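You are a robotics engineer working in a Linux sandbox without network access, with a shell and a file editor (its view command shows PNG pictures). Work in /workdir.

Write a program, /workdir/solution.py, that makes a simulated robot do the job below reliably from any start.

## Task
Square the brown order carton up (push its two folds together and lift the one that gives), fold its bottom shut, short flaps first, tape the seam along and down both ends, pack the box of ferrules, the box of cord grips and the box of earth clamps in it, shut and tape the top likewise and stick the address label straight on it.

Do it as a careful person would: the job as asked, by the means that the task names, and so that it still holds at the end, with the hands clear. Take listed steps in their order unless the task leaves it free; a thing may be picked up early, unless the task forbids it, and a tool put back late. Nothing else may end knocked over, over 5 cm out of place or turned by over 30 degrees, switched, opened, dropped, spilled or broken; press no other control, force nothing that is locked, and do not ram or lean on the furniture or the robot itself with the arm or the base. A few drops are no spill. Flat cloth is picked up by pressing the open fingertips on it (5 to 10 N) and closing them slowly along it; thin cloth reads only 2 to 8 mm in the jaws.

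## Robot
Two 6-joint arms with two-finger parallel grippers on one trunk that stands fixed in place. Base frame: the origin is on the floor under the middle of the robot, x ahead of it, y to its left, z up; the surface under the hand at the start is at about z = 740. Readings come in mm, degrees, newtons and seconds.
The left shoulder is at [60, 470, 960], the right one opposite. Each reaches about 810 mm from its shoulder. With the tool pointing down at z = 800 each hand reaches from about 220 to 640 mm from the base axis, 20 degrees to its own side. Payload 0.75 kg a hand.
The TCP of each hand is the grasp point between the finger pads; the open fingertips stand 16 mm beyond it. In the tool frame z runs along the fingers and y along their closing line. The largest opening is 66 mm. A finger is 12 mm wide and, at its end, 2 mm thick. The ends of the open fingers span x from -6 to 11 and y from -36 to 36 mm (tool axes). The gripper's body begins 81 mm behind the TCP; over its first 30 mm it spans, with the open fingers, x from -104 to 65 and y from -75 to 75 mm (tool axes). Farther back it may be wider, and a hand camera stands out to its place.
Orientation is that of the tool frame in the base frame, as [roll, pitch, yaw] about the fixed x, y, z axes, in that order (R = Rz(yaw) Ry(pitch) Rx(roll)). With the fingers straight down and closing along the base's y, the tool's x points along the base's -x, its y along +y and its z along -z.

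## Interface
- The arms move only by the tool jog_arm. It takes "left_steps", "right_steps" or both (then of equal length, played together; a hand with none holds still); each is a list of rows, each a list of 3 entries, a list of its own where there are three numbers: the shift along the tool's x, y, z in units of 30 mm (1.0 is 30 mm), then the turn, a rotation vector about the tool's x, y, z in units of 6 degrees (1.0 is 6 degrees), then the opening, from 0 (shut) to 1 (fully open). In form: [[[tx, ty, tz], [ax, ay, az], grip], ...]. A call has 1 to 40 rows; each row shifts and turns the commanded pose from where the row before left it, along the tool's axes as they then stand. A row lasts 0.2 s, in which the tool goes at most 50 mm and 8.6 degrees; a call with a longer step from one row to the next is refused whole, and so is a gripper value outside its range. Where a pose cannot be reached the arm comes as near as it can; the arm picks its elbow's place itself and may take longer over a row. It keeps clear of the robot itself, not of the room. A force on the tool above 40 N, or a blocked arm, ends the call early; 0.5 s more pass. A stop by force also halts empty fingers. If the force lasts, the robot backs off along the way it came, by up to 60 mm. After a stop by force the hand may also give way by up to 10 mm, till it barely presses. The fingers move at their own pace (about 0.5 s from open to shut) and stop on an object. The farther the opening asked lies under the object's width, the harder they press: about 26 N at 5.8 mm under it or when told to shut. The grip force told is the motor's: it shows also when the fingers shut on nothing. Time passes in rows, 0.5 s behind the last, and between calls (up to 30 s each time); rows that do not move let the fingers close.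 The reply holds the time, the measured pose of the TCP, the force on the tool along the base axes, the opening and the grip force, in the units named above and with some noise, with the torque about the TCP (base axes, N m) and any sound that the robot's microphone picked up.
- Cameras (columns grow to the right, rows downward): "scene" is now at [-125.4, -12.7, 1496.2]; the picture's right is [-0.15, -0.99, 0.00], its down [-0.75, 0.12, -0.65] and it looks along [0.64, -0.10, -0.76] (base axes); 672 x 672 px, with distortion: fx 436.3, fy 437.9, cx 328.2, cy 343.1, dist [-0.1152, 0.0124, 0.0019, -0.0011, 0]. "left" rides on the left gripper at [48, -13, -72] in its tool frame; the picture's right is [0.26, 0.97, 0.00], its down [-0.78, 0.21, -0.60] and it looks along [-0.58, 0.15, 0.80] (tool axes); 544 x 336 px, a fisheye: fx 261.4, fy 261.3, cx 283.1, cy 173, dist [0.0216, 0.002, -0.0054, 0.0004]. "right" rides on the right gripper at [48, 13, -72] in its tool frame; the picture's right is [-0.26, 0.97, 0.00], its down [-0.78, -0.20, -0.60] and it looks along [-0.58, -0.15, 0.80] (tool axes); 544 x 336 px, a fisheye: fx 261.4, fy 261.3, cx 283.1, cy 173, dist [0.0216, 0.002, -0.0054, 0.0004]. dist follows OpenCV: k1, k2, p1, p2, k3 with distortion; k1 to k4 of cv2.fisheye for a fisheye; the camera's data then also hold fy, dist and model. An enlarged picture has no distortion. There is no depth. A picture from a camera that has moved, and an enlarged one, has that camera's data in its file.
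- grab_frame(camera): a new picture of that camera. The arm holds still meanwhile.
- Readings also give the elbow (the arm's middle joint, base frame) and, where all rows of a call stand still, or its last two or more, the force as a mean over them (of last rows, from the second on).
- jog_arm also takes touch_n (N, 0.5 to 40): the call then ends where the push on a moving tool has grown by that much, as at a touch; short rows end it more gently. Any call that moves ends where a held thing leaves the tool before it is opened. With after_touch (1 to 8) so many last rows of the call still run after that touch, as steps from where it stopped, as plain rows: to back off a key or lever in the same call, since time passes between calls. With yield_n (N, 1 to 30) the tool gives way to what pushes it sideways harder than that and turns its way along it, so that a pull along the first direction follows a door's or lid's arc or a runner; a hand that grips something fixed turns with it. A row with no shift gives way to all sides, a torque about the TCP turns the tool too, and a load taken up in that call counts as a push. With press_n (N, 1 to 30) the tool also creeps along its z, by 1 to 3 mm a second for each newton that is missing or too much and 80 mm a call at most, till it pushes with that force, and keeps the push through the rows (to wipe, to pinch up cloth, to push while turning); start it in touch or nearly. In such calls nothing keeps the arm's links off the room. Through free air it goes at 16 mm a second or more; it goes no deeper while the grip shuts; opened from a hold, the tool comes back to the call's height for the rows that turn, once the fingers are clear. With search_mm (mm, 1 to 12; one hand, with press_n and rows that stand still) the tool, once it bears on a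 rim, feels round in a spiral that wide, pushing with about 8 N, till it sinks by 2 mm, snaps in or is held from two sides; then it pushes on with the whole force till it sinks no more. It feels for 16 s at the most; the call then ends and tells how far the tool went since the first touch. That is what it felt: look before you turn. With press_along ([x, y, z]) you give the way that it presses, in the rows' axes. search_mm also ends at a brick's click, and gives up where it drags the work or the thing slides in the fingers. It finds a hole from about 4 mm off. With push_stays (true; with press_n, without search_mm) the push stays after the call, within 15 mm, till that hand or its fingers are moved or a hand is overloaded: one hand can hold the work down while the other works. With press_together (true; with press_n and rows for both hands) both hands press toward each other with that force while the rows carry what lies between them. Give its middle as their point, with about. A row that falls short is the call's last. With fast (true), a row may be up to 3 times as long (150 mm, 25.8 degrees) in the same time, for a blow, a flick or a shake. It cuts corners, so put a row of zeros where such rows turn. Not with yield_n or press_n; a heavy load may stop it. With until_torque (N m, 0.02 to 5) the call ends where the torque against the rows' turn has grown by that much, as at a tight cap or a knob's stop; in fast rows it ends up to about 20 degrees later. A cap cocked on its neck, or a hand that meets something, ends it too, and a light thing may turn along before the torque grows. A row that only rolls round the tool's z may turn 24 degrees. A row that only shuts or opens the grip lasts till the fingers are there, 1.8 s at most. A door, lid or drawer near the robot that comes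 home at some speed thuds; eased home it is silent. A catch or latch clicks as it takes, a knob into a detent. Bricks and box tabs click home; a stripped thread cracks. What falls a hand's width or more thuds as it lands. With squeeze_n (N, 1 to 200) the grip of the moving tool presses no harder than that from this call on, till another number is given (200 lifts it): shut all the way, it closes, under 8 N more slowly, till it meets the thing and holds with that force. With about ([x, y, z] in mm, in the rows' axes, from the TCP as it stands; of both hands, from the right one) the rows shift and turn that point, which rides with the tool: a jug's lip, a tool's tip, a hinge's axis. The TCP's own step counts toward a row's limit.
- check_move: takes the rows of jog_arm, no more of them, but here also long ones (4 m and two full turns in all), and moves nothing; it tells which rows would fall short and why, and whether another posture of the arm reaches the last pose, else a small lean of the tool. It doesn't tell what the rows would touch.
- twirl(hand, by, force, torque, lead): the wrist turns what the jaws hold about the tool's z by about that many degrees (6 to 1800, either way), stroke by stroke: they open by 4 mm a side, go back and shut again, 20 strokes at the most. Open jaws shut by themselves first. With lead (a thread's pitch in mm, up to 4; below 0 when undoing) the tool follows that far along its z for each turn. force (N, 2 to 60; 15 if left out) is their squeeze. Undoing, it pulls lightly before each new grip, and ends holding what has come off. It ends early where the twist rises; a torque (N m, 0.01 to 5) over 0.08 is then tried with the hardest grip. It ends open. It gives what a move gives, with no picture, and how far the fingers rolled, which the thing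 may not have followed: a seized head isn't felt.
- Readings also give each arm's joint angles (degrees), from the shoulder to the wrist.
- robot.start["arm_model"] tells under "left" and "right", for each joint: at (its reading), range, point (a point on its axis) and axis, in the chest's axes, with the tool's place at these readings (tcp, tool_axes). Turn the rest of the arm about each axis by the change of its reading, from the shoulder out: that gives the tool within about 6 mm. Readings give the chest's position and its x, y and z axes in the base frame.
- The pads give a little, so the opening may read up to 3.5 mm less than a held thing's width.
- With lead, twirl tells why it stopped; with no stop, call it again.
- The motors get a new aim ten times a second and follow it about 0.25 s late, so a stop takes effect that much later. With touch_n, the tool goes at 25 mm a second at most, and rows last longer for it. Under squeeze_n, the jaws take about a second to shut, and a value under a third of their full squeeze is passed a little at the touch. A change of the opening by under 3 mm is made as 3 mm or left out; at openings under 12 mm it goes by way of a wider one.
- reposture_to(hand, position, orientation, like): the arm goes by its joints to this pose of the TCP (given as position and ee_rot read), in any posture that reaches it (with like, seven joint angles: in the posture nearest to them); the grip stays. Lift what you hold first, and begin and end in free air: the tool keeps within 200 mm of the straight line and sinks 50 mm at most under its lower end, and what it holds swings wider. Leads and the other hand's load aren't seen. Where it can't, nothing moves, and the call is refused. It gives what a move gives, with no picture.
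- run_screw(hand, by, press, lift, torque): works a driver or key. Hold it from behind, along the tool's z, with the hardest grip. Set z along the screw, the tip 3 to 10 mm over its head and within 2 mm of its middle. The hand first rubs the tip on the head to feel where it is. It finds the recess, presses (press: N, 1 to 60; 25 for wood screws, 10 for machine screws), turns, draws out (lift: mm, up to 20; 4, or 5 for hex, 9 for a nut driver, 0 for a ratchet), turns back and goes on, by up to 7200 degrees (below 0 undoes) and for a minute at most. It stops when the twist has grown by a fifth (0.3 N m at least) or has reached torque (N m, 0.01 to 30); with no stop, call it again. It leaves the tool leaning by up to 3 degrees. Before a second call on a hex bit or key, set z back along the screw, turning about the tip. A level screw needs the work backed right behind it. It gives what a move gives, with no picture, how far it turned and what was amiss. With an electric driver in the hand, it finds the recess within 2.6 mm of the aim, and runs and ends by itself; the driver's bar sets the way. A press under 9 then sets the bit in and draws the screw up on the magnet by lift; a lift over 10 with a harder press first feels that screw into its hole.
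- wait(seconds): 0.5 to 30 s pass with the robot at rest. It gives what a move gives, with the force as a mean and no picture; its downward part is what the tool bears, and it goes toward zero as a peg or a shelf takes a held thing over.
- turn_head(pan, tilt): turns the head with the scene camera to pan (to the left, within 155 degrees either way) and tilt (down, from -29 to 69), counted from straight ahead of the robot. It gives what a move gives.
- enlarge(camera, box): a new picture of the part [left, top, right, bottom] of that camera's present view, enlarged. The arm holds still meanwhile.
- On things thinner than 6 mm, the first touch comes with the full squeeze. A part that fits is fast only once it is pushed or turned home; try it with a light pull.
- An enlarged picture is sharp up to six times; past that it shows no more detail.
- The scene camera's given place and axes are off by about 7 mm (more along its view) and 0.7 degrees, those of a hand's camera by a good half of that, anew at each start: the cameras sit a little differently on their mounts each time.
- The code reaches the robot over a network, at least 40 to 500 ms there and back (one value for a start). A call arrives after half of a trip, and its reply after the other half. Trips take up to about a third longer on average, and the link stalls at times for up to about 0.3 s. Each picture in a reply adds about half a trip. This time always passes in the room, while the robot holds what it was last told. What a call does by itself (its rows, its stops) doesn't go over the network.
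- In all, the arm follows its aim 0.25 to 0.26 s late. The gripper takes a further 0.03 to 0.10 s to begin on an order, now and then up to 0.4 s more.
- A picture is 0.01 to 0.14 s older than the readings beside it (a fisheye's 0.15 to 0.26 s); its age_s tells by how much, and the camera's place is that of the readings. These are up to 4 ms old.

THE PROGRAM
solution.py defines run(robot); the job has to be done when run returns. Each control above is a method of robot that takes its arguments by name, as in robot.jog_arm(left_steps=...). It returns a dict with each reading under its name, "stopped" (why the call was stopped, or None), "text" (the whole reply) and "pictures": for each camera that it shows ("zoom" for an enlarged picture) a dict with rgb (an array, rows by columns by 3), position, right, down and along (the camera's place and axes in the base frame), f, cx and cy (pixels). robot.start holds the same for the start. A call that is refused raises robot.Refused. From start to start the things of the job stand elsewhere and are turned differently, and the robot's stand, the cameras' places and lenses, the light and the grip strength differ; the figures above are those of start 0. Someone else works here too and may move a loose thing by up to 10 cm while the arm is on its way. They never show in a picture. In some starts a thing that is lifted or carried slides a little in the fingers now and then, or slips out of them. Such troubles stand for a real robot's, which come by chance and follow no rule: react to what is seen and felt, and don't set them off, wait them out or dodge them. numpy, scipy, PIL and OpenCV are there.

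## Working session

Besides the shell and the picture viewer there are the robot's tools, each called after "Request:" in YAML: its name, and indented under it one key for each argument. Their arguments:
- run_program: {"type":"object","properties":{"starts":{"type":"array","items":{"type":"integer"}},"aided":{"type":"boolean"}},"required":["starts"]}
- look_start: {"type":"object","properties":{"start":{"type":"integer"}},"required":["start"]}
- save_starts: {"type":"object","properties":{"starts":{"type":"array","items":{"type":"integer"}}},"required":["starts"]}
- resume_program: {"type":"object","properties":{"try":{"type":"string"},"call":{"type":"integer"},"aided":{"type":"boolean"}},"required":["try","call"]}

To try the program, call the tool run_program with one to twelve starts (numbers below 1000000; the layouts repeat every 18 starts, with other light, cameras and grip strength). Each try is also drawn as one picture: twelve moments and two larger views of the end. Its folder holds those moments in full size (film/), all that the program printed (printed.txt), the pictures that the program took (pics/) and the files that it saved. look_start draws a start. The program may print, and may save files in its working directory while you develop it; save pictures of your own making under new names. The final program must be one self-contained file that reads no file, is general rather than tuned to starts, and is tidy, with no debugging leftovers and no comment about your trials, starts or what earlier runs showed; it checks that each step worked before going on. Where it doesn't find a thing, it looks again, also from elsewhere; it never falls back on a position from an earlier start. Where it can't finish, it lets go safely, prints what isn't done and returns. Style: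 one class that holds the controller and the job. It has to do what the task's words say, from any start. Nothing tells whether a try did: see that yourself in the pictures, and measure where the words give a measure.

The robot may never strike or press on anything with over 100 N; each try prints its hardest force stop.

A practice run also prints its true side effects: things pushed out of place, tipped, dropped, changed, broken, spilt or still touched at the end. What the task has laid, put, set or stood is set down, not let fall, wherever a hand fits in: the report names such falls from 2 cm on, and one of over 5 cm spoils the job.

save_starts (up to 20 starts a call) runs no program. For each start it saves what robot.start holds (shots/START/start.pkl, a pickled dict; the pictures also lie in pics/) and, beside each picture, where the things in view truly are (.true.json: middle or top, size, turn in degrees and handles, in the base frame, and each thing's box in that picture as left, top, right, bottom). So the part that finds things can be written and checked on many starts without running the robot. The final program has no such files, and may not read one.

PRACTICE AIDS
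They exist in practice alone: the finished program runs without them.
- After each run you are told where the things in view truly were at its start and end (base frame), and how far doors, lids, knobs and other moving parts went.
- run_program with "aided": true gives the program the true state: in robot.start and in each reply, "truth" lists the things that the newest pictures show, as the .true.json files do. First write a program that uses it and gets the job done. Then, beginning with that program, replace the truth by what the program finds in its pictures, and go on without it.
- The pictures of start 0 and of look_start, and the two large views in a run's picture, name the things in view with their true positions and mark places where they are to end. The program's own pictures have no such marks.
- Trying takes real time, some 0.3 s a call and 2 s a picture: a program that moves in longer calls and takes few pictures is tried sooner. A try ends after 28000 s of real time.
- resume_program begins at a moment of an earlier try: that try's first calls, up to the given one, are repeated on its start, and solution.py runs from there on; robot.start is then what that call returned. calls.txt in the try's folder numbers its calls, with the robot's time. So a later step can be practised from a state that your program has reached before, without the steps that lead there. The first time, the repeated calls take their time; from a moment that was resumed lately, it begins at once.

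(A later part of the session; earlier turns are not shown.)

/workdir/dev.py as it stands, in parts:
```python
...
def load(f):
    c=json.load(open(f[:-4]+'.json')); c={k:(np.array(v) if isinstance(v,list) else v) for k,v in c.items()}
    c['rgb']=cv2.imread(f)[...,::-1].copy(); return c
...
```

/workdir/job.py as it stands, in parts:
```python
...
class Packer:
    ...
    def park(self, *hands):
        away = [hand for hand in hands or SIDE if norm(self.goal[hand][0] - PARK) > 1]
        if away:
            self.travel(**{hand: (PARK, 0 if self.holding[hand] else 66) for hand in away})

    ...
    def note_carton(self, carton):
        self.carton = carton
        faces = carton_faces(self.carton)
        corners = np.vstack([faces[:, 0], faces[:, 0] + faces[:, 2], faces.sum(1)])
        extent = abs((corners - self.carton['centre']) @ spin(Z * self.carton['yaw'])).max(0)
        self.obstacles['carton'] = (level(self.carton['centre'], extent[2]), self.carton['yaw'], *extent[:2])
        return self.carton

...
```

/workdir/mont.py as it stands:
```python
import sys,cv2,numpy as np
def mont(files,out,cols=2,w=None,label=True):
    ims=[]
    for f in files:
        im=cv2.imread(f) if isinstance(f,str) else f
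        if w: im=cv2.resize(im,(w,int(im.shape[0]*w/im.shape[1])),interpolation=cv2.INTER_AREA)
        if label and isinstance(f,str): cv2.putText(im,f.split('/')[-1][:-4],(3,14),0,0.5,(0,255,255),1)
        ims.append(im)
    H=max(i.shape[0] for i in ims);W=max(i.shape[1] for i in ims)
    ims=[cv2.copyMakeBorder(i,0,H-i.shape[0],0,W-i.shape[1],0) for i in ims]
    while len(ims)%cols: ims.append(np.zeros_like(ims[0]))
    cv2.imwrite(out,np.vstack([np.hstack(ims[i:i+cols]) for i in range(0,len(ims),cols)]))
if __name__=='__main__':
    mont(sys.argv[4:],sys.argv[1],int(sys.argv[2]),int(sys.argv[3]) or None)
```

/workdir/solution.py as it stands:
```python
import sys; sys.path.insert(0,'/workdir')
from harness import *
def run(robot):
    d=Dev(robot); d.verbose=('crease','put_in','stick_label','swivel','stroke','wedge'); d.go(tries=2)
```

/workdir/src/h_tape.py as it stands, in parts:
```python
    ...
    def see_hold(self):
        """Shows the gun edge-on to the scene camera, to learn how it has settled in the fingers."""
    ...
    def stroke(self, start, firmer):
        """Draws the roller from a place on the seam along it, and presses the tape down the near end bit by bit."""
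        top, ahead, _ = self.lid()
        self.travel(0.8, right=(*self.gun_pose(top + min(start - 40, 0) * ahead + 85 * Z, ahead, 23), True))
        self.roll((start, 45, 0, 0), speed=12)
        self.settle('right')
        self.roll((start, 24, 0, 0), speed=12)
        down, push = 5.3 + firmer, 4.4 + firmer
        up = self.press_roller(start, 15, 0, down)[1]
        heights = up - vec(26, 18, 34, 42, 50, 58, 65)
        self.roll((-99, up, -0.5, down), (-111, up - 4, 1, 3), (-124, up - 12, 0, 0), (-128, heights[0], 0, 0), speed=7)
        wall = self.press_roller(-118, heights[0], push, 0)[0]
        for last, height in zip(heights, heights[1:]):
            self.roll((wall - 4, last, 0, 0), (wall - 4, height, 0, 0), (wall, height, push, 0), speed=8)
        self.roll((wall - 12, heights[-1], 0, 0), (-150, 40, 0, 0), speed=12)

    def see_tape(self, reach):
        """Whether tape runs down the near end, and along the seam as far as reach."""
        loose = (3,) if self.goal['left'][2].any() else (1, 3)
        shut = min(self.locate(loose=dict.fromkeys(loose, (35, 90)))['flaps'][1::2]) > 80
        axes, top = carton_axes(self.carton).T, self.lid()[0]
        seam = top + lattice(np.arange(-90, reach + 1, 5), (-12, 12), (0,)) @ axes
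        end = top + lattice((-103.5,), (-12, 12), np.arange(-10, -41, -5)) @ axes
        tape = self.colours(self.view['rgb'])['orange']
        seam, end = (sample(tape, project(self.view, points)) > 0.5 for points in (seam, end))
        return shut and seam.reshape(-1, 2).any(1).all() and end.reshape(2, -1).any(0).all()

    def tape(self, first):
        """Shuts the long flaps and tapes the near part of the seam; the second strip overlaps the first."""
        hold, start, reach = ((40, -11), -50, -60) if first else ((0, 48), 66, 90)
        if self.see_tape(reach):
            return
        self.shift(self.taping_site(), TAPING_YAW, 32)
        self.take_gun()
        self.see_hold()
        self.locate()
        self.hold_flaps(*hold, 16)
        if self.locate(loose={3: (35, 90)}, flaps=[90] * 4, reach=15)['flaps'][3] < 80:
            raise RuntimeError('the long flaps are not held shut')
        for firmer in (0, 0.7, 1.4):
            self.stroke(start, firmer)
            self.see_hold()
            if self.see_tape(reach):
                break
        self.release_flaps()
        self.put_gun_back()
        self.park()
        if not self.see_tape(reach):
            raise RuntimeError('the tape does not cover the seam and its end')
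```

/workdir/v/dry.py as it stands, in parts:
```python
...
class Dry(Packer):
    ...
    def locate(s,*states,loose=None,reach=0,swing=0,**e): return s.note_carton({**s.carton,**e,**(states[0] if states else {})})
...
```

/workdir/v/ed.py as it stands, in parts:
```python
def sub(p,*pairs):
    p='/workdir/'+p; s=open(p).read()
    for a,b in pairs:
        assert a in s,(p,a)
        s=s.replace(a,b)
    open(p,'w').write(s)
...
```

```bash
cd /workdir; cat harness.py; cat v/ed.py v/dryall.sh
```

```text
import sys, os, pickle, time, traceback, glob
import numpy as np, cv2
import job
from job import *
np.set_printoptions(precision=1, suppress=True, linewidth=220, legacy='1.25')
class Spy:
    def __init__(s,robot,d): s.r=robot; s.d=d; s.start=robot.start; s.Refused=robot.Refused
    def __getattr__(s,n):
        f=getattr(s.r,n)
        def g(**k):
            d=s.d; d.calls+=1
            try: r=f(**k)
            except s.r.Refused as e: print('   ! refused',n,str(e)[:160]); raise
            if r.get('pictures') and 'truth' in r:
                t=r['truth']; d.truth={x['name']:x for x in (t['things'] if isinstance(t,dict) else t)}
            extra=[l for l in r['text'].split('\n') if l.startswith(('stopped','heard','right hand out','left hand out')) or 'reach' in l]
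            if extra and not all(l.startswith('heard') and set(re.findall(r'\w+',l))<={'heard','rip','snap'} for l in extra): print(f'   ! #{d.calls}',' | '.join(extra).split('; the commanded')[0].replace('the force on the tool changed by as much as was asked','touch')[:170]+(' '+extra[-1] if len(extra)>1 and extra[-1].startswith('heard') else ''))
            return r
        return g
class Dev(Packer):
    def __init__(s,robot):
        s.calls=0; s.truth={}; s.stage=0
        super().__init__(Spy(robot,s))
        if s.now['clock']>0:
            k=s.key(); f=min(glob.glob('/workdir/ck/*.pkl'),key=lambda f:sum(abs(float(a)-float(b)) for a,b in zip(f[12:-4].split('_'),k.split('_'))))
            now=s.now; s.__dict__.update(pickle.load(open(f,'rb'))); s.now=now; print('resumed',f[12:],k,'stage',s.stage)
    def key(s): return '%.1f_%.0f_%.0f_%.0f'%(s.now['clock'],*s.now['left_position'][:2],s.now['right_position'][0])
    def keep(s,name=''):
        s.now=s.robot.wait(seconds=.5)
        d={k:v for k,v in s.__dict__.items() if k not in('robot','now','view','last')}
        if 'overview' in d: d['overview']=dict(d['overview'],rgb=np.zeros(d['overview']['rgb'].shape[:2],bool))
        pickle.dump(d,open(f'/workdir/ck/{s.key()}.pkl','wb')); print(f'== {name} done: call {s.calls} t={s.now["clock"]:.0f}',flush=True)
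    def tell(s,h):
        p,R=s.pose(h); c,Rc=s.target(h)
        print(f"   #{s.calls} {h[0].upper()}",p,'err',p-c,turn_of(R@Rc.T),'w',s.width(h),s.now[h+'_gripper_force'],'q',s.joints(h).round().astype(int))
    verbose=()
    def play(s,paths,**o):
        r=super().play(paths,**o); st=[f for f in traceback.extract_stack() if f.filename.endswith(('job.py','solution.py'))]
        w=[f for f in st if f.name in s.verbose]
        if w: print(f'   #{s.calls} {w[-1].name[:8]}:{w[-1].lineno}',' '.join(f"{h[0].upper()} {s.pose(h)[0]} m{s.miss(h)} w{s.width(h):.0f} F{np.round(s.now[h+'_contact_force']).astype(int)}" for h in paths))
        return r
    def true_carton(s):
        T={k.replace('brown order carton','').strip():v for k,v in s.truth.items() if k.startswith('brown order carton')}
        o=''; c=T.get(''); th=T['left wall']['now'] if 'left wall' in T else 180-T['back wall']['now'] if 'back wall' in T else None
        if c:
            f=vec(*c['centre']); lie=s.carton['lie']; t=th or s.carton['angle']
            if c['tilt']<45: y=c['yaw']+90; C=f+70*cosd(t)*heading(c['yaw'])
            elif lie=='side': y=np.nan; C=f-72*Y
            else:
                y=wrap(c['yaw'],180); C=f-72*np.cross(Z,heading(y))+70*cosd(t)*heading(c['yaw'])
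            o=f"err {(s.carton['centre']-C)[:2]} {s.carton['yaw']-y:.1f} z{f[2]:.0f} tilt {c['tilt']}"
        return o+f' th {th} '+' '.join(f"{k[0]}{k.split()[1][0].upper()}{v['now']:.0f}" for k,v in sorted(T.items()) if 'flap' in k and abs(v['now'])>3)
    def fit_carton(s,view,guess,reach,swing,loose):
        k,q=super().fit_carton(view,guess,reach,swing,loose); old=getattr(s,'carton',None); s.carton=k
        print(f"   #{s.calls} {k['lie']}",k['centre'][:2],f"yaw {k['yaw']:.1f} ang {k['angle']:.0f}",np.round(k['flaps']).astype(int),f'q{q:.2f} f{s.parts[1]:.2f} |',s.true_carton()); s.carton=old
        s.draw(view,outline(carton_faces(k),view['position'])[0]); return k,q
    def draw(s,view,pts,name=''):
        im=np.clip(view['rgb'][...,::-1],0,255).astype(np.uint8).copy()
        for u in project(view,pts): cv2.circle(im,tuple(int(x) for x in np.round(u)),1,(255,0,0),-1)
        cv2.imwrite(f'fit{s.calls:04d}{name}.jpg',im)
    def calibrate(s,views,flat):
        pickle.dump([dict(v,rgb=np.clip(v['rgb'],0,255).astype(np.uint8)) for v in views],open('views.pkl','wb'))
        r=super().calibrate(views,flat); print('   cal',r,s.scene_error,s.offset['left'],s.offset['right']); return r
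    def survey(s):
        super().survey(); print('   gun',s.gun['centre'][:2],round(s.gun['yaw']),'tray',s.tray['centre'][:2],round(s.tray['yaw']),'label',s.label['centre'][:2],round(s.label['yaw']),'near/far',s.near,s.far,'cloth' in s.obstacles)
    def thing(s,k): return next((v for n,v in s.truth.items() if k in n),None)
    def true_hold(s):
        g=s.thing('tape gun')
        if not g: return ''
        import dev
        tip,ax=s.pose('right'); c,G=dev.gunpose([g],ax@s.hold[1].T); z=G.T@ax
        return f"true tip {G.T@(tip-c)} lean {np.degrees(np.arctan2(z[0,2],-z[2,2])):.1f} roller err {c+G@ROLLER-tip-ax@s.lever['right']}"
    def see_hold(s):
        try: super().see_hold()
        finally:
            tip,ax=s.pose('right'); print(f'   #{s.calls} hold',s.hold[0],round(np.degrees(np.arcsin(s.hold[1][0,2])),1),'w',s.width('right'),s.parts,s.true_hold())
            pickle.dump((dict(s.last,rgb=np.clip(s.last['rgb'],0,255).astype(np.uint8)),tip,ax,s.true_hold()),open(f'hold{s.calls}.pkl','wb'))
            s.draw(s.last,tip+(np.vstack(GUN_PARTS)-s.hold[0])@s.hold[1]@ax.T)
    def look(s,*a): s.last=super().look(*a); return s.last
    spy=False
    def roll(s,*p,**k):
        try: r=super().roll(*p,**k); return r
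        finally:
            if s.spy:
                s.look(s.lid()[0],230); t=s.thing('tape gun'); print('      ',s.true_carton()[:30],'w',s.width('right'),s.true_hold())
            if any(p[-1][2:]) or s.spy: print(f'   #{s.calls} roll',np.array(p[-1]),'miss',s.miss('right'),'dq',(s.joints('right')-s.goal['right'][0]),'w',s.width('right'),re.findall('heard: (.*)',s.now['text']))
    def see_tape(s,reach):
        r=super().see_tape(reach); print('   tape',r); return r
    def find_box(s,view,name,*a,**k):
        b=super().find_box(view,name,*a,**k); t=s.thing('box of '+name)
        print(f"   #{s.calls} {name} q{b['quality']:.2f}",b['centre'][:2],t and ((b['centre']-t['centre'])[:2],round(wrap(b['yaw']-t['yaw'],180))))
        if b['quality']<.5: s.draw(view,outline(block_faces(b['centre'],b['yaw'],BOXES[name])[:1],view['position'],4)[0])
        return b
    def put_in(s,h,name):
        w=s.width(h); super().put_in(h,name); s.park(); s.look(level(s.carton['centre'],820),180); t=s.thing('box of '+name)
        print('   in',h,w,t and ((t['centre']-level(s.carton['centre'],740))@spin(Z*s.carton['yaw']),t['yaw'],t['tilt']))
    def attempt(s,f):
        try: f(); return True
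        except (RuntimeError,s.robot.Refused) as e:
            tb=[x for x in traceback.extract_tb(e.__traceback__) if x.filename.endswith('job.py')]
            print(f'FAILED #{s.calls}',e,[(x.name,x.lineno) for x in tb][-4:]); return False
    def go(s,*a,**k):
        out=sys.stdout; sys.stdout=open('log.txt','w',buffering=1); t=time.time()
        try: s.go2(*a,**k)
        except Exception: print('FAILED crash',traceback.format_exc()[-600:])
        finally: sys.stdout.close(); sys.stdout=out
        print('stage',s.stage,'real %.0f'%(time.time()-t)); print(''.join([l[:110].rstrip()+'\n' for l in open('log.txt') if l.startswith('FAILED')][-3:]))
    def go2(s,upto=99,tries=2,stages=None):
        if 'gun' in s.obstacles: del s.obstacles['gun']; s.mark_obstacles(); s.trim={h:np.zeros(6) for h in SIDE}
        for i,(name,f) in enumerate((stages or s.steps())[:upto+1]):
            if i<s.stage: continue
            for k in range(tries):
                if s.attempt(f): break
                [s.tell(h) for h in SIDE]; s.let_go()
            else: return False
            s.stage=i+1; s.keep(name)
        return True
def sub(p,*pairs):
    p='/workdir/'+p; s=open(p).read()
    for a,b in pairs:
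        assert a in s,(p,a)
        s=s.replace(a,b)
    open(p,'w').write(s)
def cut(p,a,b,new):
    p='/workdir/'+p; s=open(p).read(); i=s.index(a); j=s.index(b,i+1) if b else len(s)
    open(p,'w').write(s[:i]+new+s[j:])
cd /workdir; ./build.sh; cd v; (python3 dry.py 0 1 2 3 4 5 6 7 8 > d1.txt 2>&1 & python3 dry.py 9 10 11 12 13 14 15 16 17 > d2.txt 2>&1; wait); cat d1.txt d2.txt | sed 's/hand cannot reach/!/g; s/the //g' | cut -c1-330
```

```bash
cd /workdir; ls runs/093_start3 | head -20; ls runs/093_start3/pics | tail -12; tail -40 runs/093_start3/log.txt | cut -c1-220; nproc; free -g
```

```text
fit0175.jpg
fit0176.jpg
fit0180.jpg
fit0190.jpg
fit0201.jpg
fit0202.jpg
fit0206.jpg
fit0243.jpg
fit0244.jpg
fit0256.jpg
fit0258.jpg
fit0261.jpg
fit0269.jpg
fit0272.jpg
fit0278.jpg
fit0280.jpg
fit0281.jpg
fit0292.jpg
fit0293.jpg
fit0297.jpg
856_zoom.json
856_zoom.png
864_zoom.json
864_zoom.png
866_zoom.json
866_zoom.png
868_zoom.json
868_zoom.png
871_zoom.json
871_zoom.png
876_zoom.json
876_zoom.png
   #759 roll [-112.5  -13.3    4.4    0. ] miss [ 1.5 -2.7  5.1] dq [ 0.6 -0.4  0.8 -0.2 -0.7 -0.5] w 22.2 ['rip']
   #760 stroke:1292 R [  88.9 -102.   928.4] m[ 2.5 -4.   4.5] w22 F[-8  4 -9]
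       err [-3.   1.8] 0.0 z797 tilt  w 22.5 true tip [-40.7 -19.1 -15.3] lean 39.5 roller err [-3.8 -6.  -8.9]
   #761 roll [-112.5  -29.3    4.4    0. ] miss [ 2.5 -4.   4.5] dq [ 0.4 -0.5  0.9 -0.  -0.7 -0.4] w 22.5 ['rip']
   #762 stroke:1292 R [  89.  -102.3  919.2] m[ 3.3 -4.   4.5] w22 F[-8  5 -9]
       err [-3.   1.8] 0.0 z797 tilt  w 22.5 true tip [-41.5 -19.5 -14.9] lean 39.4 roller err [-3.3 -6.  -9.6]
   #763 roll [-112.5  -37.3    4.4    0. ] miss [ 3.3 -4.   4.5] dq [ 0.4 -0.2  1.1 -0.4 -0.7 -0.4] w 22.5 ['rip']
   #764 stroke:1292 R [  90.2 -101.3  912.3] m[ 4.3 -3.8  5.6] w23 F[-8  5 -9]
       err [-3.   1.8] 0.0 z797 tilt  w 22.8 true tip [-41.7 -19.2 -15.5] lean 38.8 roller err [ -6.2  -8.4 -13. ]
   #765 roll [-112.5  -45.3    4.4    0. ] miss [ 4.3 -3.8  5.6] dq [ 0.1 -0.4  0.8 -0.2 -0.6 -0.9] w 22.8 []
   #766 stroke:1292 R [  89.  -102.   903.8] m[ 3.5 -4.   5.5] w22 F[-8  5 -8]
       err [-3.   1.8] 0.0 z797 tilt  w 22.5 true tip [-40.7 -19.7 -14.4] lean 38.3 roller err [-5.1 -8.1 -9.8]
   #767 roll [-112.5  -53.3    4.4    0. ] miss [ 3.5 -4.   5.5] dq [ 0.4 -0.2  0.9 -0.2 -0.8 -0.7] w 22.5 ['snap, rip']
   #768 stroke:1292 R [ 85.8 -99.3 899.6] m[1.  0.7 8.6] w22 F[-8  5 -3]
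       err [-3.   1.8] 0.0 z797 tilt  w 22.2 true tip [-40.7 -19.4 -14.8] lean 36.2 roller err [ -3.8 -15.4  -5.4]
   #769 roll [-112.5  -60.3    4.4    0. ] miss [1.  0.7 8.6] dq [ 0.7 -0.3  0.5 -0.4 -1.1 -0.9] w 22.2 []
   #770 stroke:1293 R [ 53.4 -94.  995.5] m[ 2.1 -0.8 -0.8] w22 F[ 0  0 -9]
       err [-3.   1.8] 0.0 z797 tilt  w 21.9 true tip [-41.2 -20.4 -15.2] lean 38.5 roller err [ 0.6 -9.9 -1.6]
   #771 roll [-150   40    0    0] miss [ 2.1 -0.8 -0.8] dq [-0.2 -0.3  0.6 -0.4  0.1  0.8] w 21.9 ['snap, rip, snap']
   #774 hold [-39. -17. -11.] 37.5 w 21.9 0.7482262796945701 true tip [-40.4 -20.2 -12.6] lean 37.9 roller err [-1.6 -0.3 -0.7]
   #775 upright [ 348.6 -146. ] yaw -8.1 ang 92 [90 90 90 90] q0.32 f0.66 | err [-2.6  1.8] -0.1 z797 tilt 90 th 87.3 bT90 fB90 fT90 lB90 lT90 rB90 rT90
   tape True
   #785 upright [ 348.6 -146. ] yaw -8.1 ang 92 [90 86 90 90] q0.33 f0.69 | err [-2.6  1.8] -0.1 z797 tilt 90 th 87.3 bB90 bT90 fT90 lT90 rT90
   tape True
== taping the other end of its top done: call 786 t=1743
   #787 upright [ 348.6 -146. ] yaw -7.9 ang 92 [90 86 90 90] q0.33 f0.70 | err [-2.6  1.8] 0.1 z797 tilt 90 th 87.3 bB90 bT90 fT90 lT90 rT90
(-35, 1)
   #790 stick_la:1575 L [394.3 305.8 824.4] m[-0.5  0.8 -0.6] w24 F[-3  2  5]
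   #791 stick_la:1578 L [432.2 282.1 814.7] m[-0.6  1.2 -0.3] w24 F[-4  2  4]
   #792 stick_la:1579 L [434.2 281.9 818. ] m[1.3 1.  3. ] w1 F[-12   7  13]
   #793 stick_la:1581 L [361.4 278.3 943.4] m[-1.5  0.5 -1.6] w0 F[ 0  1 -7]
   #794 stick_la:1583 L [317.6 -91.7 932.6] m[-2.1  0.8 -2.4] w0 F[-2  7  3]
   #795 stick_la:1584 L [320.6 -92.8 935.2] m[ 0.9 -0.3  0.2] w0 F[-3  7  2]
   #797 stick_la:1586 L [321.9 -91.9 885.6] m[2.2 0.6 0.6] w0 F[-2  7  3]
   #799 stick_la:1588 L [322.5 -94.3 866.2] m[ 2.8 -1.8  4.2] w0 F[-2  7  7]
   #801 stick_la:1591 R [ 381.5 -115.8  905.2] m[0.6 1.4 0.2] w30 F[-4 -3  1]
   #802 stick_la:1592 R [ 378.1 -118.7  858.8] m[-2.8 -1.5  1.8] w30 F[ 1  0 16]
   #804 stick_la:1594 L [325.  -95.6 872.5] m[ 5.2 -3.1 10.5] w10 F[-2  4  8]
   #805 stick_la:1595 L [278.2 -52.3 916.9] m[ 2.4 -0.7  1.9] w12 F[ 1 -7 -5]
   #807 stick_la:1597 L [ 300.6  469.2 1056. ] m[-0.4 -0.8  0.6] w66 F[5 0 2]
2
               total        used        free      shared  buff/cache   available
Mem:               3           0           3           0           0           3
Swap:              0           0           0
```

```bash
cd /workdir; P=runs/093_start3/pics; python3 mont.py /tmp/m.png 3 500 $P/856_zoom.png $P/864_zoom.png $P/866_zoom.png $P/868_zoom.png $P/871_zoom.png $P/876_zoom.png; ls $P | tail -22 | head -10; python3 - <<'E'
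import json
t=json.load(open('/workdir/shots/3/pics/000_scene.true.json'))
for x in (t['things'] if isinstance(t,dict) else t): print(x)
E
```

```text
838_zoom.json
838_zoom.png
842_zoom.json
842_zoom.png
843_zoom.json
843_zoom.png
853_zoom.json
853_zoom.png
855_zoom.json
855_zoom.png
{'name': 'brown order carton', 'centre': [385.0, -100.0, 742.0], 'size': [200.0, 111.0, 4.0], 'yaw': -75.0, 'tilt': 0, 'foot_top_z': [740.0, 743.0]}
{'name': 'box of ferrules', 'centre': [299.0, 115.0, 765.0], 'size': [100.0, 50.0, 42.0], 'yaw': -87.0, 'tilt': 0, 'foot_top_z': [744.0, 786.0], 'box': [258, 384, 309, 415]}
{'name': 'brown order carton inside', 'top': [337.0, -113.0, 813.0], 'size': [188.0, 128.0], 'yaw': -75.0}
{'name': 'box of cord grips', 'centre': [391.0, 115.0, 766.0], 'size': [85.0, 55.0, 45.0], 'yaw': -94.0, 'tilt': 0, 'foot_top_z': [744.0, 789.0], 'box': [266, 345, 310, 381]}
{'name': 'box of earth clamps', 'centre': [483.0, 115.0, 764.0], 'size': [110.0, 48.0, 40.0], 'yaw': -88.0, 'tilt': 0, 'foot_top_z': [744.0, 784.0], 'box': [268, 318, 318, 345]}
{'name': 'address label', 'centre': [470.0, 266.0, 815.0], 'size': [64.0, 100.0, 0.0], 'yaw': -87.0, 'tilt': 0, 'foot_top_z': [814.0, 816.0], 'box': [208, 302, 242, 336]}
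{'name': 'order tray', 'centre': [391.0, 115.0, 745.0], 'size': [140.0, 290.0, 11.0], 'yaw': -90.0, 'tilt': 0, 'foot_top_z': [740.0, 751.0], 'box': [248, 317, 324, 429]}
{'name': 'brown order carton left bottom flap', 'centre': [293.0, -93.0, 748.0], 'handles': [[272.0, -122.0, 749.0]], 'moves': 'turns', 'axis': [0.26, -0.97, 0.03], 'pivot': [327.0, -84.0, 748.0], 'now': 0.0, 'shut_open': [90.0, 0.0], 'box': [348, 391, 419, 433]}
{'name': 'brown order carton front bottom flap', 'centre': [297.0, -124.0, 742.0], 'handles': [[262.0, -99.0, 742.0]], 'moves': 'turns', 'axis': [-0.26, 0.97, 0.0], 'pivot': [331.0, -114.0, 742.0], 'now': 0.0, 'shut_open': [90.0, 0.0], 'box': [349, 393, 446, 435]}
{'name': 'brown order carton left wall', 'centre': [377.0, -71.0, 748.0], 'moves': 'turns', 'axis': [-0.97, -0.26, 0.0], 'pivot': [395.0, -138.0, 749.0], 'now': 2.0, 'shut_open': [90.0, 0.0], 'box': [335, 352, 410, 403]}
{'name': 'label feeder', 'centre': [503.0, 268.0, 777.0], 'size': [120.0, 118.0, 75.0], 'yaw': -87.0, 'tilt': 0, 'foot_top_z': [740.0, 815.0], 'box': [199, 290, 260, 344]}
{'name': 'brown order carton left top flap', 'centre': [462.0, -48.0, 748.0], 'handles': [[488.0, -41.0, 748.0]], 'moves': 'turns', 'axis': [-0.26, 0.97, -0.03], 'pivot': [427.0, -57.0, 748.0], 'now': 0.0, 'shut_open': [90.0, 0.0], 'box': [331, 330, 393, 363]}
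{'name': 'brown order carton back bottom flap', 'centre': [333.0, -259.0, 751.0], 'handles': [[315.0, -297.0, 751.0]], 'moves': 'turns', 'axis': [0.26, -0.97, 0.0], 'pivot': [368.0, -249.0, 751.0], 'now': 0.0, 'shut_open': [90.0, 0.0], 'box': [411, 376, 506, 421]}
{'name': 'brown order carton front top flap', 'centre': [473.0, -76.0, 742.0], 'handles': [[500.0, -69.0, 742.0]], 'moves': 'turns', 'axis': [0.26, -0.97, 0.0], 'pivot': [439.0, -85.0, 742.0], 'now': 0.0, 'shut_open': [90.0, 0.0], 'box': [330, 331, 395, 363]}
{'name': 'brown order carton back wall', 'centre': [421.0, -235.0, 751.0], 'moves': 'turns', 'axis': [-0.97, -0.26, 0.0], 'pivot': [447.0, -332.0, 749.0], 'now': 178.0, 'shut_open': [90.0, 0.0], 'box': [394, 338, 494, 393]}
{'name': 'brown order carton back top flap', 'centre': [510.0, -211.0, 751.0], 'handles': [[536.0, -204.0, 751.0]], 'moves': 'turns', 'axis': [-0.26, 0.97, 0.0], 'pivot': [475.0, -221.0, 751.0], 'now': 0.0, 'shut_open': [90.0, 0.0], 'box': [387, 316, 471, 350]}
```

View /tmp/m.png

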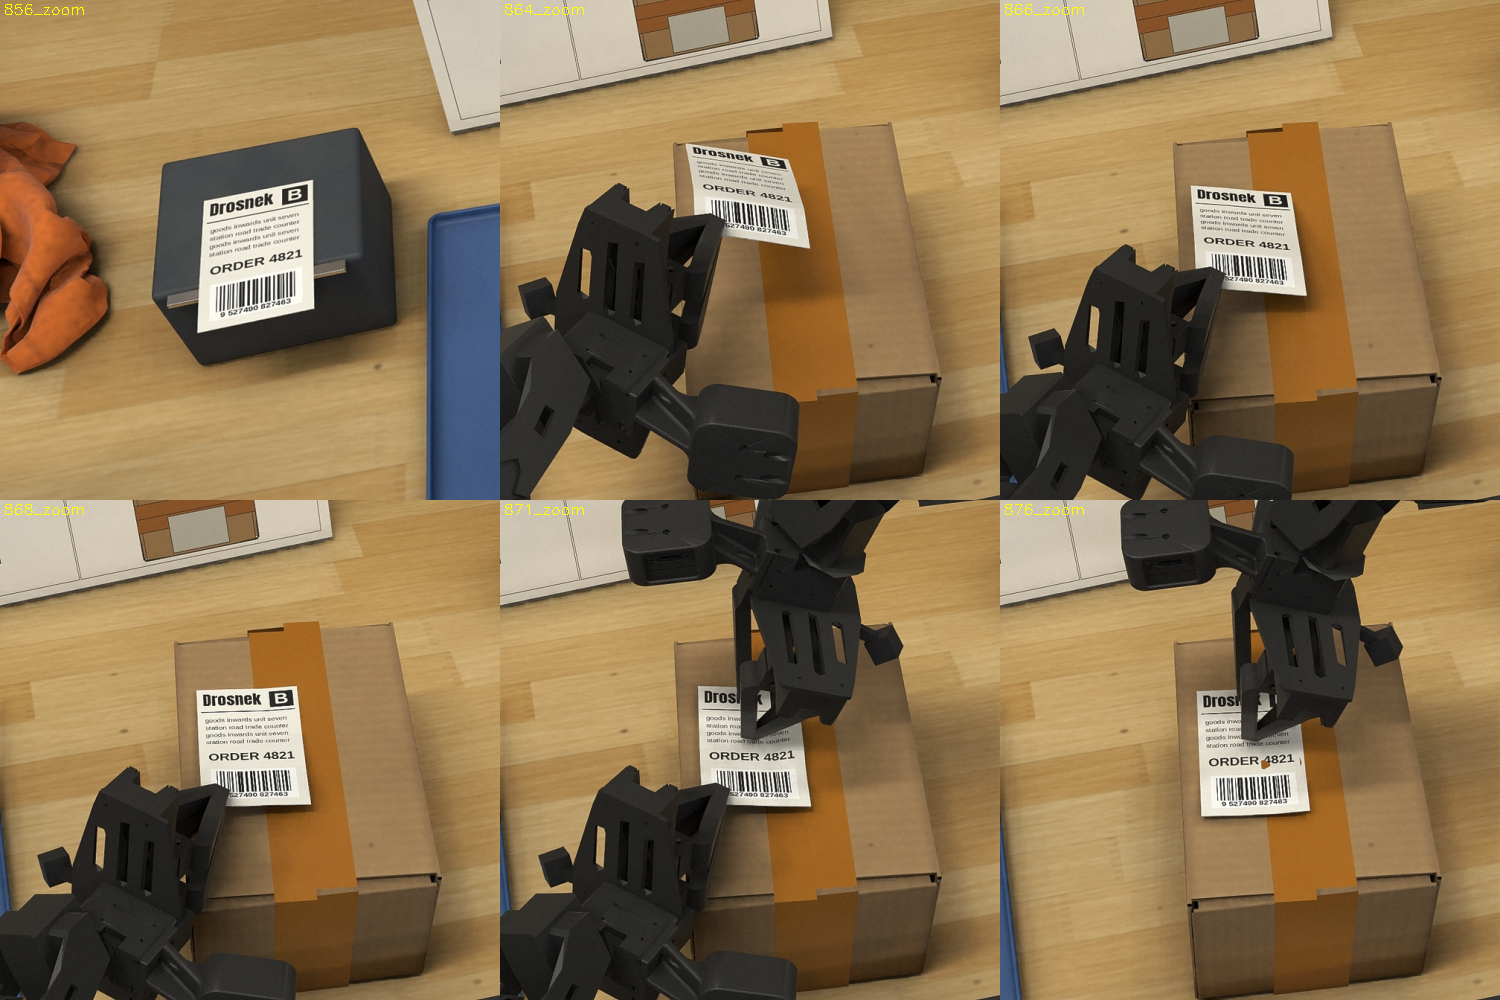

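```bash
cd /workdir; ls runs | head -20; ls runs/00[2-6]*/pics | head -60
```

```text
002_start0
003_start0
004_start9
005_start9
006_start9
007_start9
008_start9
009_start9
010_start9
011_start3
012_start3
013_start3
014_start0
015_start0
016_start0
017_start0
017_start3
018_start0
019_start0
020_start0
runs/002_start0/pics:
000_left.json
000_left.png
000_right.json
000_right.png
000_scene.json
000_scene.png
002_scene.json
002_scene.png
003_zoom.json
003_zoom.png
004_zoom.json
004_zoom.png
005_zoom.json
005_zoom.png
006_zoom.json
006_zoom.png
007_zoom.json
007_zoom.png
008_zoom.json
008_zoom.png
009_zoom.json
009_zoom.png
010_zoom.json
010_zoom.png

runs/003_start0/pics:
000_left.json
000_left.png
000_right.json
000_right.png
000_scene.json
000_scene.png
006_right.json
006_right.png
007_scene.json
007_scene.png
008_zoom.json
008_zoom.png
010_right.json
010_right.png
011_zoom.json
011_zoom.png
014_right.json
014_right.png
015_zoom.json
015_zoom.png
017_right.json
017_right.png
018_zoom.json
018_zoom.png
021_right.json
021_right.png
022_zoom.json
022_zoom.png

runs/004_start9/pics:
000_left.json
000_left.png
000_right.json
```

```bash
cd /workdir; python3 mont.py /tmp/m.png 4 400 runs/002_start0/pics/0*_zoom.png
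```

```text
(no output)
```

View /tmp/m.png

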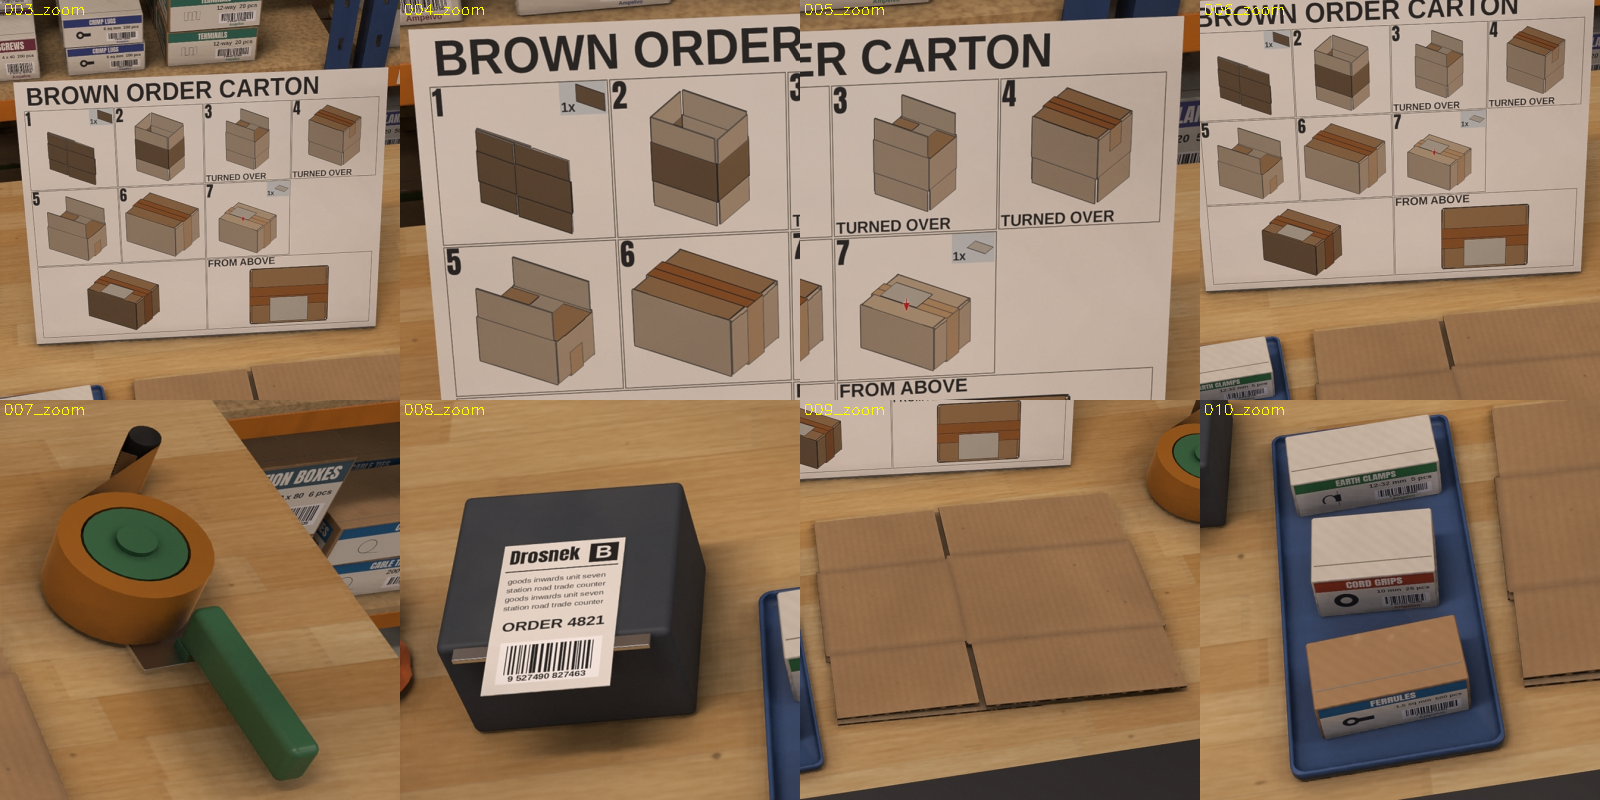

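```bash
cd /workdir; cat v/dry.py; python3 - <<'E'
import sys; sys.path.insert(0,'v')
from ed import *
sub('src/h_tape.py',
("""        loose = (3,) if self.goal['left'][2].any() else (1, 3)
        shut = min(self.locate(loose=dict.fromkeys(loose, (35, 90)))['flaps'][1::2]) > 80
        axes, top""","""        axes, top"""),
("return shut and seam","return seam"),
("""        if self.see_tape(reach):
            return
        self.shift""","""        self.locate(loose=dict.fromkeys((1, 3), (35, 90)) if first else None)
        if self.see_tape(reach):
            self.note_carton(dict(self.carton, flaps=[90] * 4))
            return
        self.shift"""),
("""        if self.locate(loose={3: (35, 90)}, flaps=[90] * 4, reach=15)['flaps'][3] < 80:
            raise RuntimeError('the long flaps are not held shut')
""","""        if self.locate(loose={3: (35, 90)} if first else None, flaps=[90] * 4, reach=15)['flaps'][3] < 80:
            raise RuntimeError('the long flaps are not held shut')
        self.carton['flaps'] = [90] * 4
"""),
("""            self.see_hold()
            if self.see_tape(reach):""","""            self.see_hold()
            self.locate(reach=15)
            if self.see_tape(reach):"""),
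("""        self.park()
        if not self.see_tape(reach):""","""        self.park()
        self.locate()
        if not self.see_tape(reach):"""),
("down, push = 5.3 + firmer, 4.4 + firmer","down, push = 4.9 + firmer, 4 + firmer"))
E
```

```text
import sys; sys.path.insert(0,'/workdir')
from job import *
import pickle, traceback, copy, time
np.set_printoptions(precision=0,suppress=True,linewidth=200)
LAY=pickle.load(open('/workdir/v/layouts.pkl','rb'))
LAY[4]['near']=300; LAY[15]['carton'].update(centre=vec(510,-223,0),yaw=-10)
import os; V=os.environ.get('V')
class R:
    class Refused(Exception): pass
    start={h+'_joint angles':np.insert(PARK,2,0) for h in SIDE}
    def wait(s,seconds): return s.start
class Dry(Packer):
    def __init__(s,n):
        super().__init__(R()); L=copy.deepcopy(LAY[n]); s.L=L; s.adrift=set()
        for k in('gun','tray','label','near','far','carton'): setattr(s,k,L[k])
        del s.obstacles['unknown']; s.obstacles.update(L['obstacles'])
        if not any('leaflet' in k for k in s.obstacles) or n==17:
            s.far=max(s.carton['centre'][0]+190,600)
            for back in (0,30,60,90): s.obstacles[f'leaflet {back}']=(vec(s.far+back+60,s.tray['centre'][1]-200,800+2.3*back),0,60,212)
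        s.mark_obstacles(); s.note_carton(s.carton); s.overview={'position':vec(-125,-12,1496)}; s.rows=0; s.low={}; s.w={}
        if len(L['boxes'])<3: L['boxes']={k:dict(centre=level(s.tray['centre']+e*92*heading(s.tray['yaw']),744+BOXES[k][2]),yaw=s.tray['yaw']+90) for k,e in zip(BOXES,(-1,0,1))}
    def joints(s,h): return s.goal[h][0] if hasattr(s,'goal') else PARK
    def width(s,h): return s.w.get(h,22)
    def play(s,paths,**o):
        s.rows+=max(map(len,paths.values()))+3
        for h,p in paths.items():
            last=s.goal[h][0]
            for q,w,f in p:
                tip,ax,J,_=arm_chain(h,q); P=np.vstack([hand_hull(h,round(w)),s.carried[h]])@ax.T+tip
                for name,(top,yaw,a,b) in s.obstacles.items():
                    if name=='carton' or (name=='tray' and len(s.packed)==3): continue
                    l=(P-top)@spin(Z*yaw); g=np.c_[abs(l[:,:2])-(a,b),l[:,2]]; d=(np.linalg.norm(np.maximum(g,0),axis=1)+np.minimum(g.max(1),0)).min()
                    if d<8: k=h[0]+':'+name[:4]; s.low[k]=min(s.low.get(k,99),round(d))
                if abs(q-last).max()>20: s.low[h[0]+':jump']=max(s.low.get(h[0]+':jump',0),round(abs(q-last).max()))
                if q[2]<20: s.low[h[0]+':q3']=round(min(s.low.get(h[0]+':q3',99),q[2]))
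                last=q
            s.goal[h]=p[-1]
            if V: print('   ',traceback.extract_stack()[-3].name,traceback.extract_stack()[-3].lineno,h[0],len(p),forward(h,last)[0],last)
        return True
    def settle(s,*h,**k): pass
    def anchor(s,h): pass
    def feel(s,h,p,w): s.move(**{h:p}); return 0
    def look(s,*a): pass
    def locate(s,*states,loose=None,reach=0,swing=0,**e): return s.note_carton({**s.carton,**e,**(states[0] if states else {})})
    def see_gun(s): s.w['right']=22; return s.gun
    def see_label(s): return s.label
    def see_hold(s):
        s.show_gun()
    def see_tape(s,r): s.n=getattr(s,'n',0)+1; return s.n%3!=1
    def see_flap(s,f,a,b): s.park('right'); s.note_carton(s.carton); return s.carton['flaps'][f]
    def see_box(s,n): s.w={h:BOXES[n][1] for h in SIDE}; return s.boxes.setdefault(n,s.L['boxes'][n])
    def put_in(s,h,n): s.low['by']=h[0]; super().put_in(h,n)
    def hand_over(s,n): s.low['handover']=1; super().hand_over(n)
if __name__=='__main__':
  for n in map(int,sys.argv[1:]) if sys.argv[1:] else range(18):
    d=Dry(n); out=[]; t=time.time()
    for i,(name,f) in enumerate(d.steps()[1:]):
        d.low={}; V=os.environ.get('V')==str(i+1)
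        try: f()
        except RuntimeError as e:
            tb=[x for x in traceback.extract_tb(e.__traceback__) if x.name not in('move','travel','route','<module>','approach','roll','park')]
            out.append(f'[{i+1} FAIL {tb[-1].name}:{tb[-1].lineno} {e}]')
            if i+1<4: break
            for h in SIDE: d.goal[h]=(PARK,66,np.zeros(3)); d.empty(h)
            d.mark_obstacles()
            if i+1 in(4,12): d.carton['flaps']=[90]*4
            if i+1 in(5,13): d.carton['yaw']=-10
            if i+1==7: d.carton.update(lie='upright',flaps=[0]*4,centre=vec(385,d.tray_edge()-192,0))
        skip={**dict.fromkeys((4,6,12,14),('r:roll','r:hand')),15:('l:feed',),**dict.fromkeys((8,9,10),(':tray',))}.get(i+1,())
        low={k:v for k,v in d.low.items() if not any(x in k for x in skip)}
        if low: out.append(f'{i+1}:'+','.join(f'{k}={v}' for k,v in low.items()))
    print(n,f'{d.rows*.2:.0f}s/{time.time()-t:.0f}',' '.join(out),flush=True)
```

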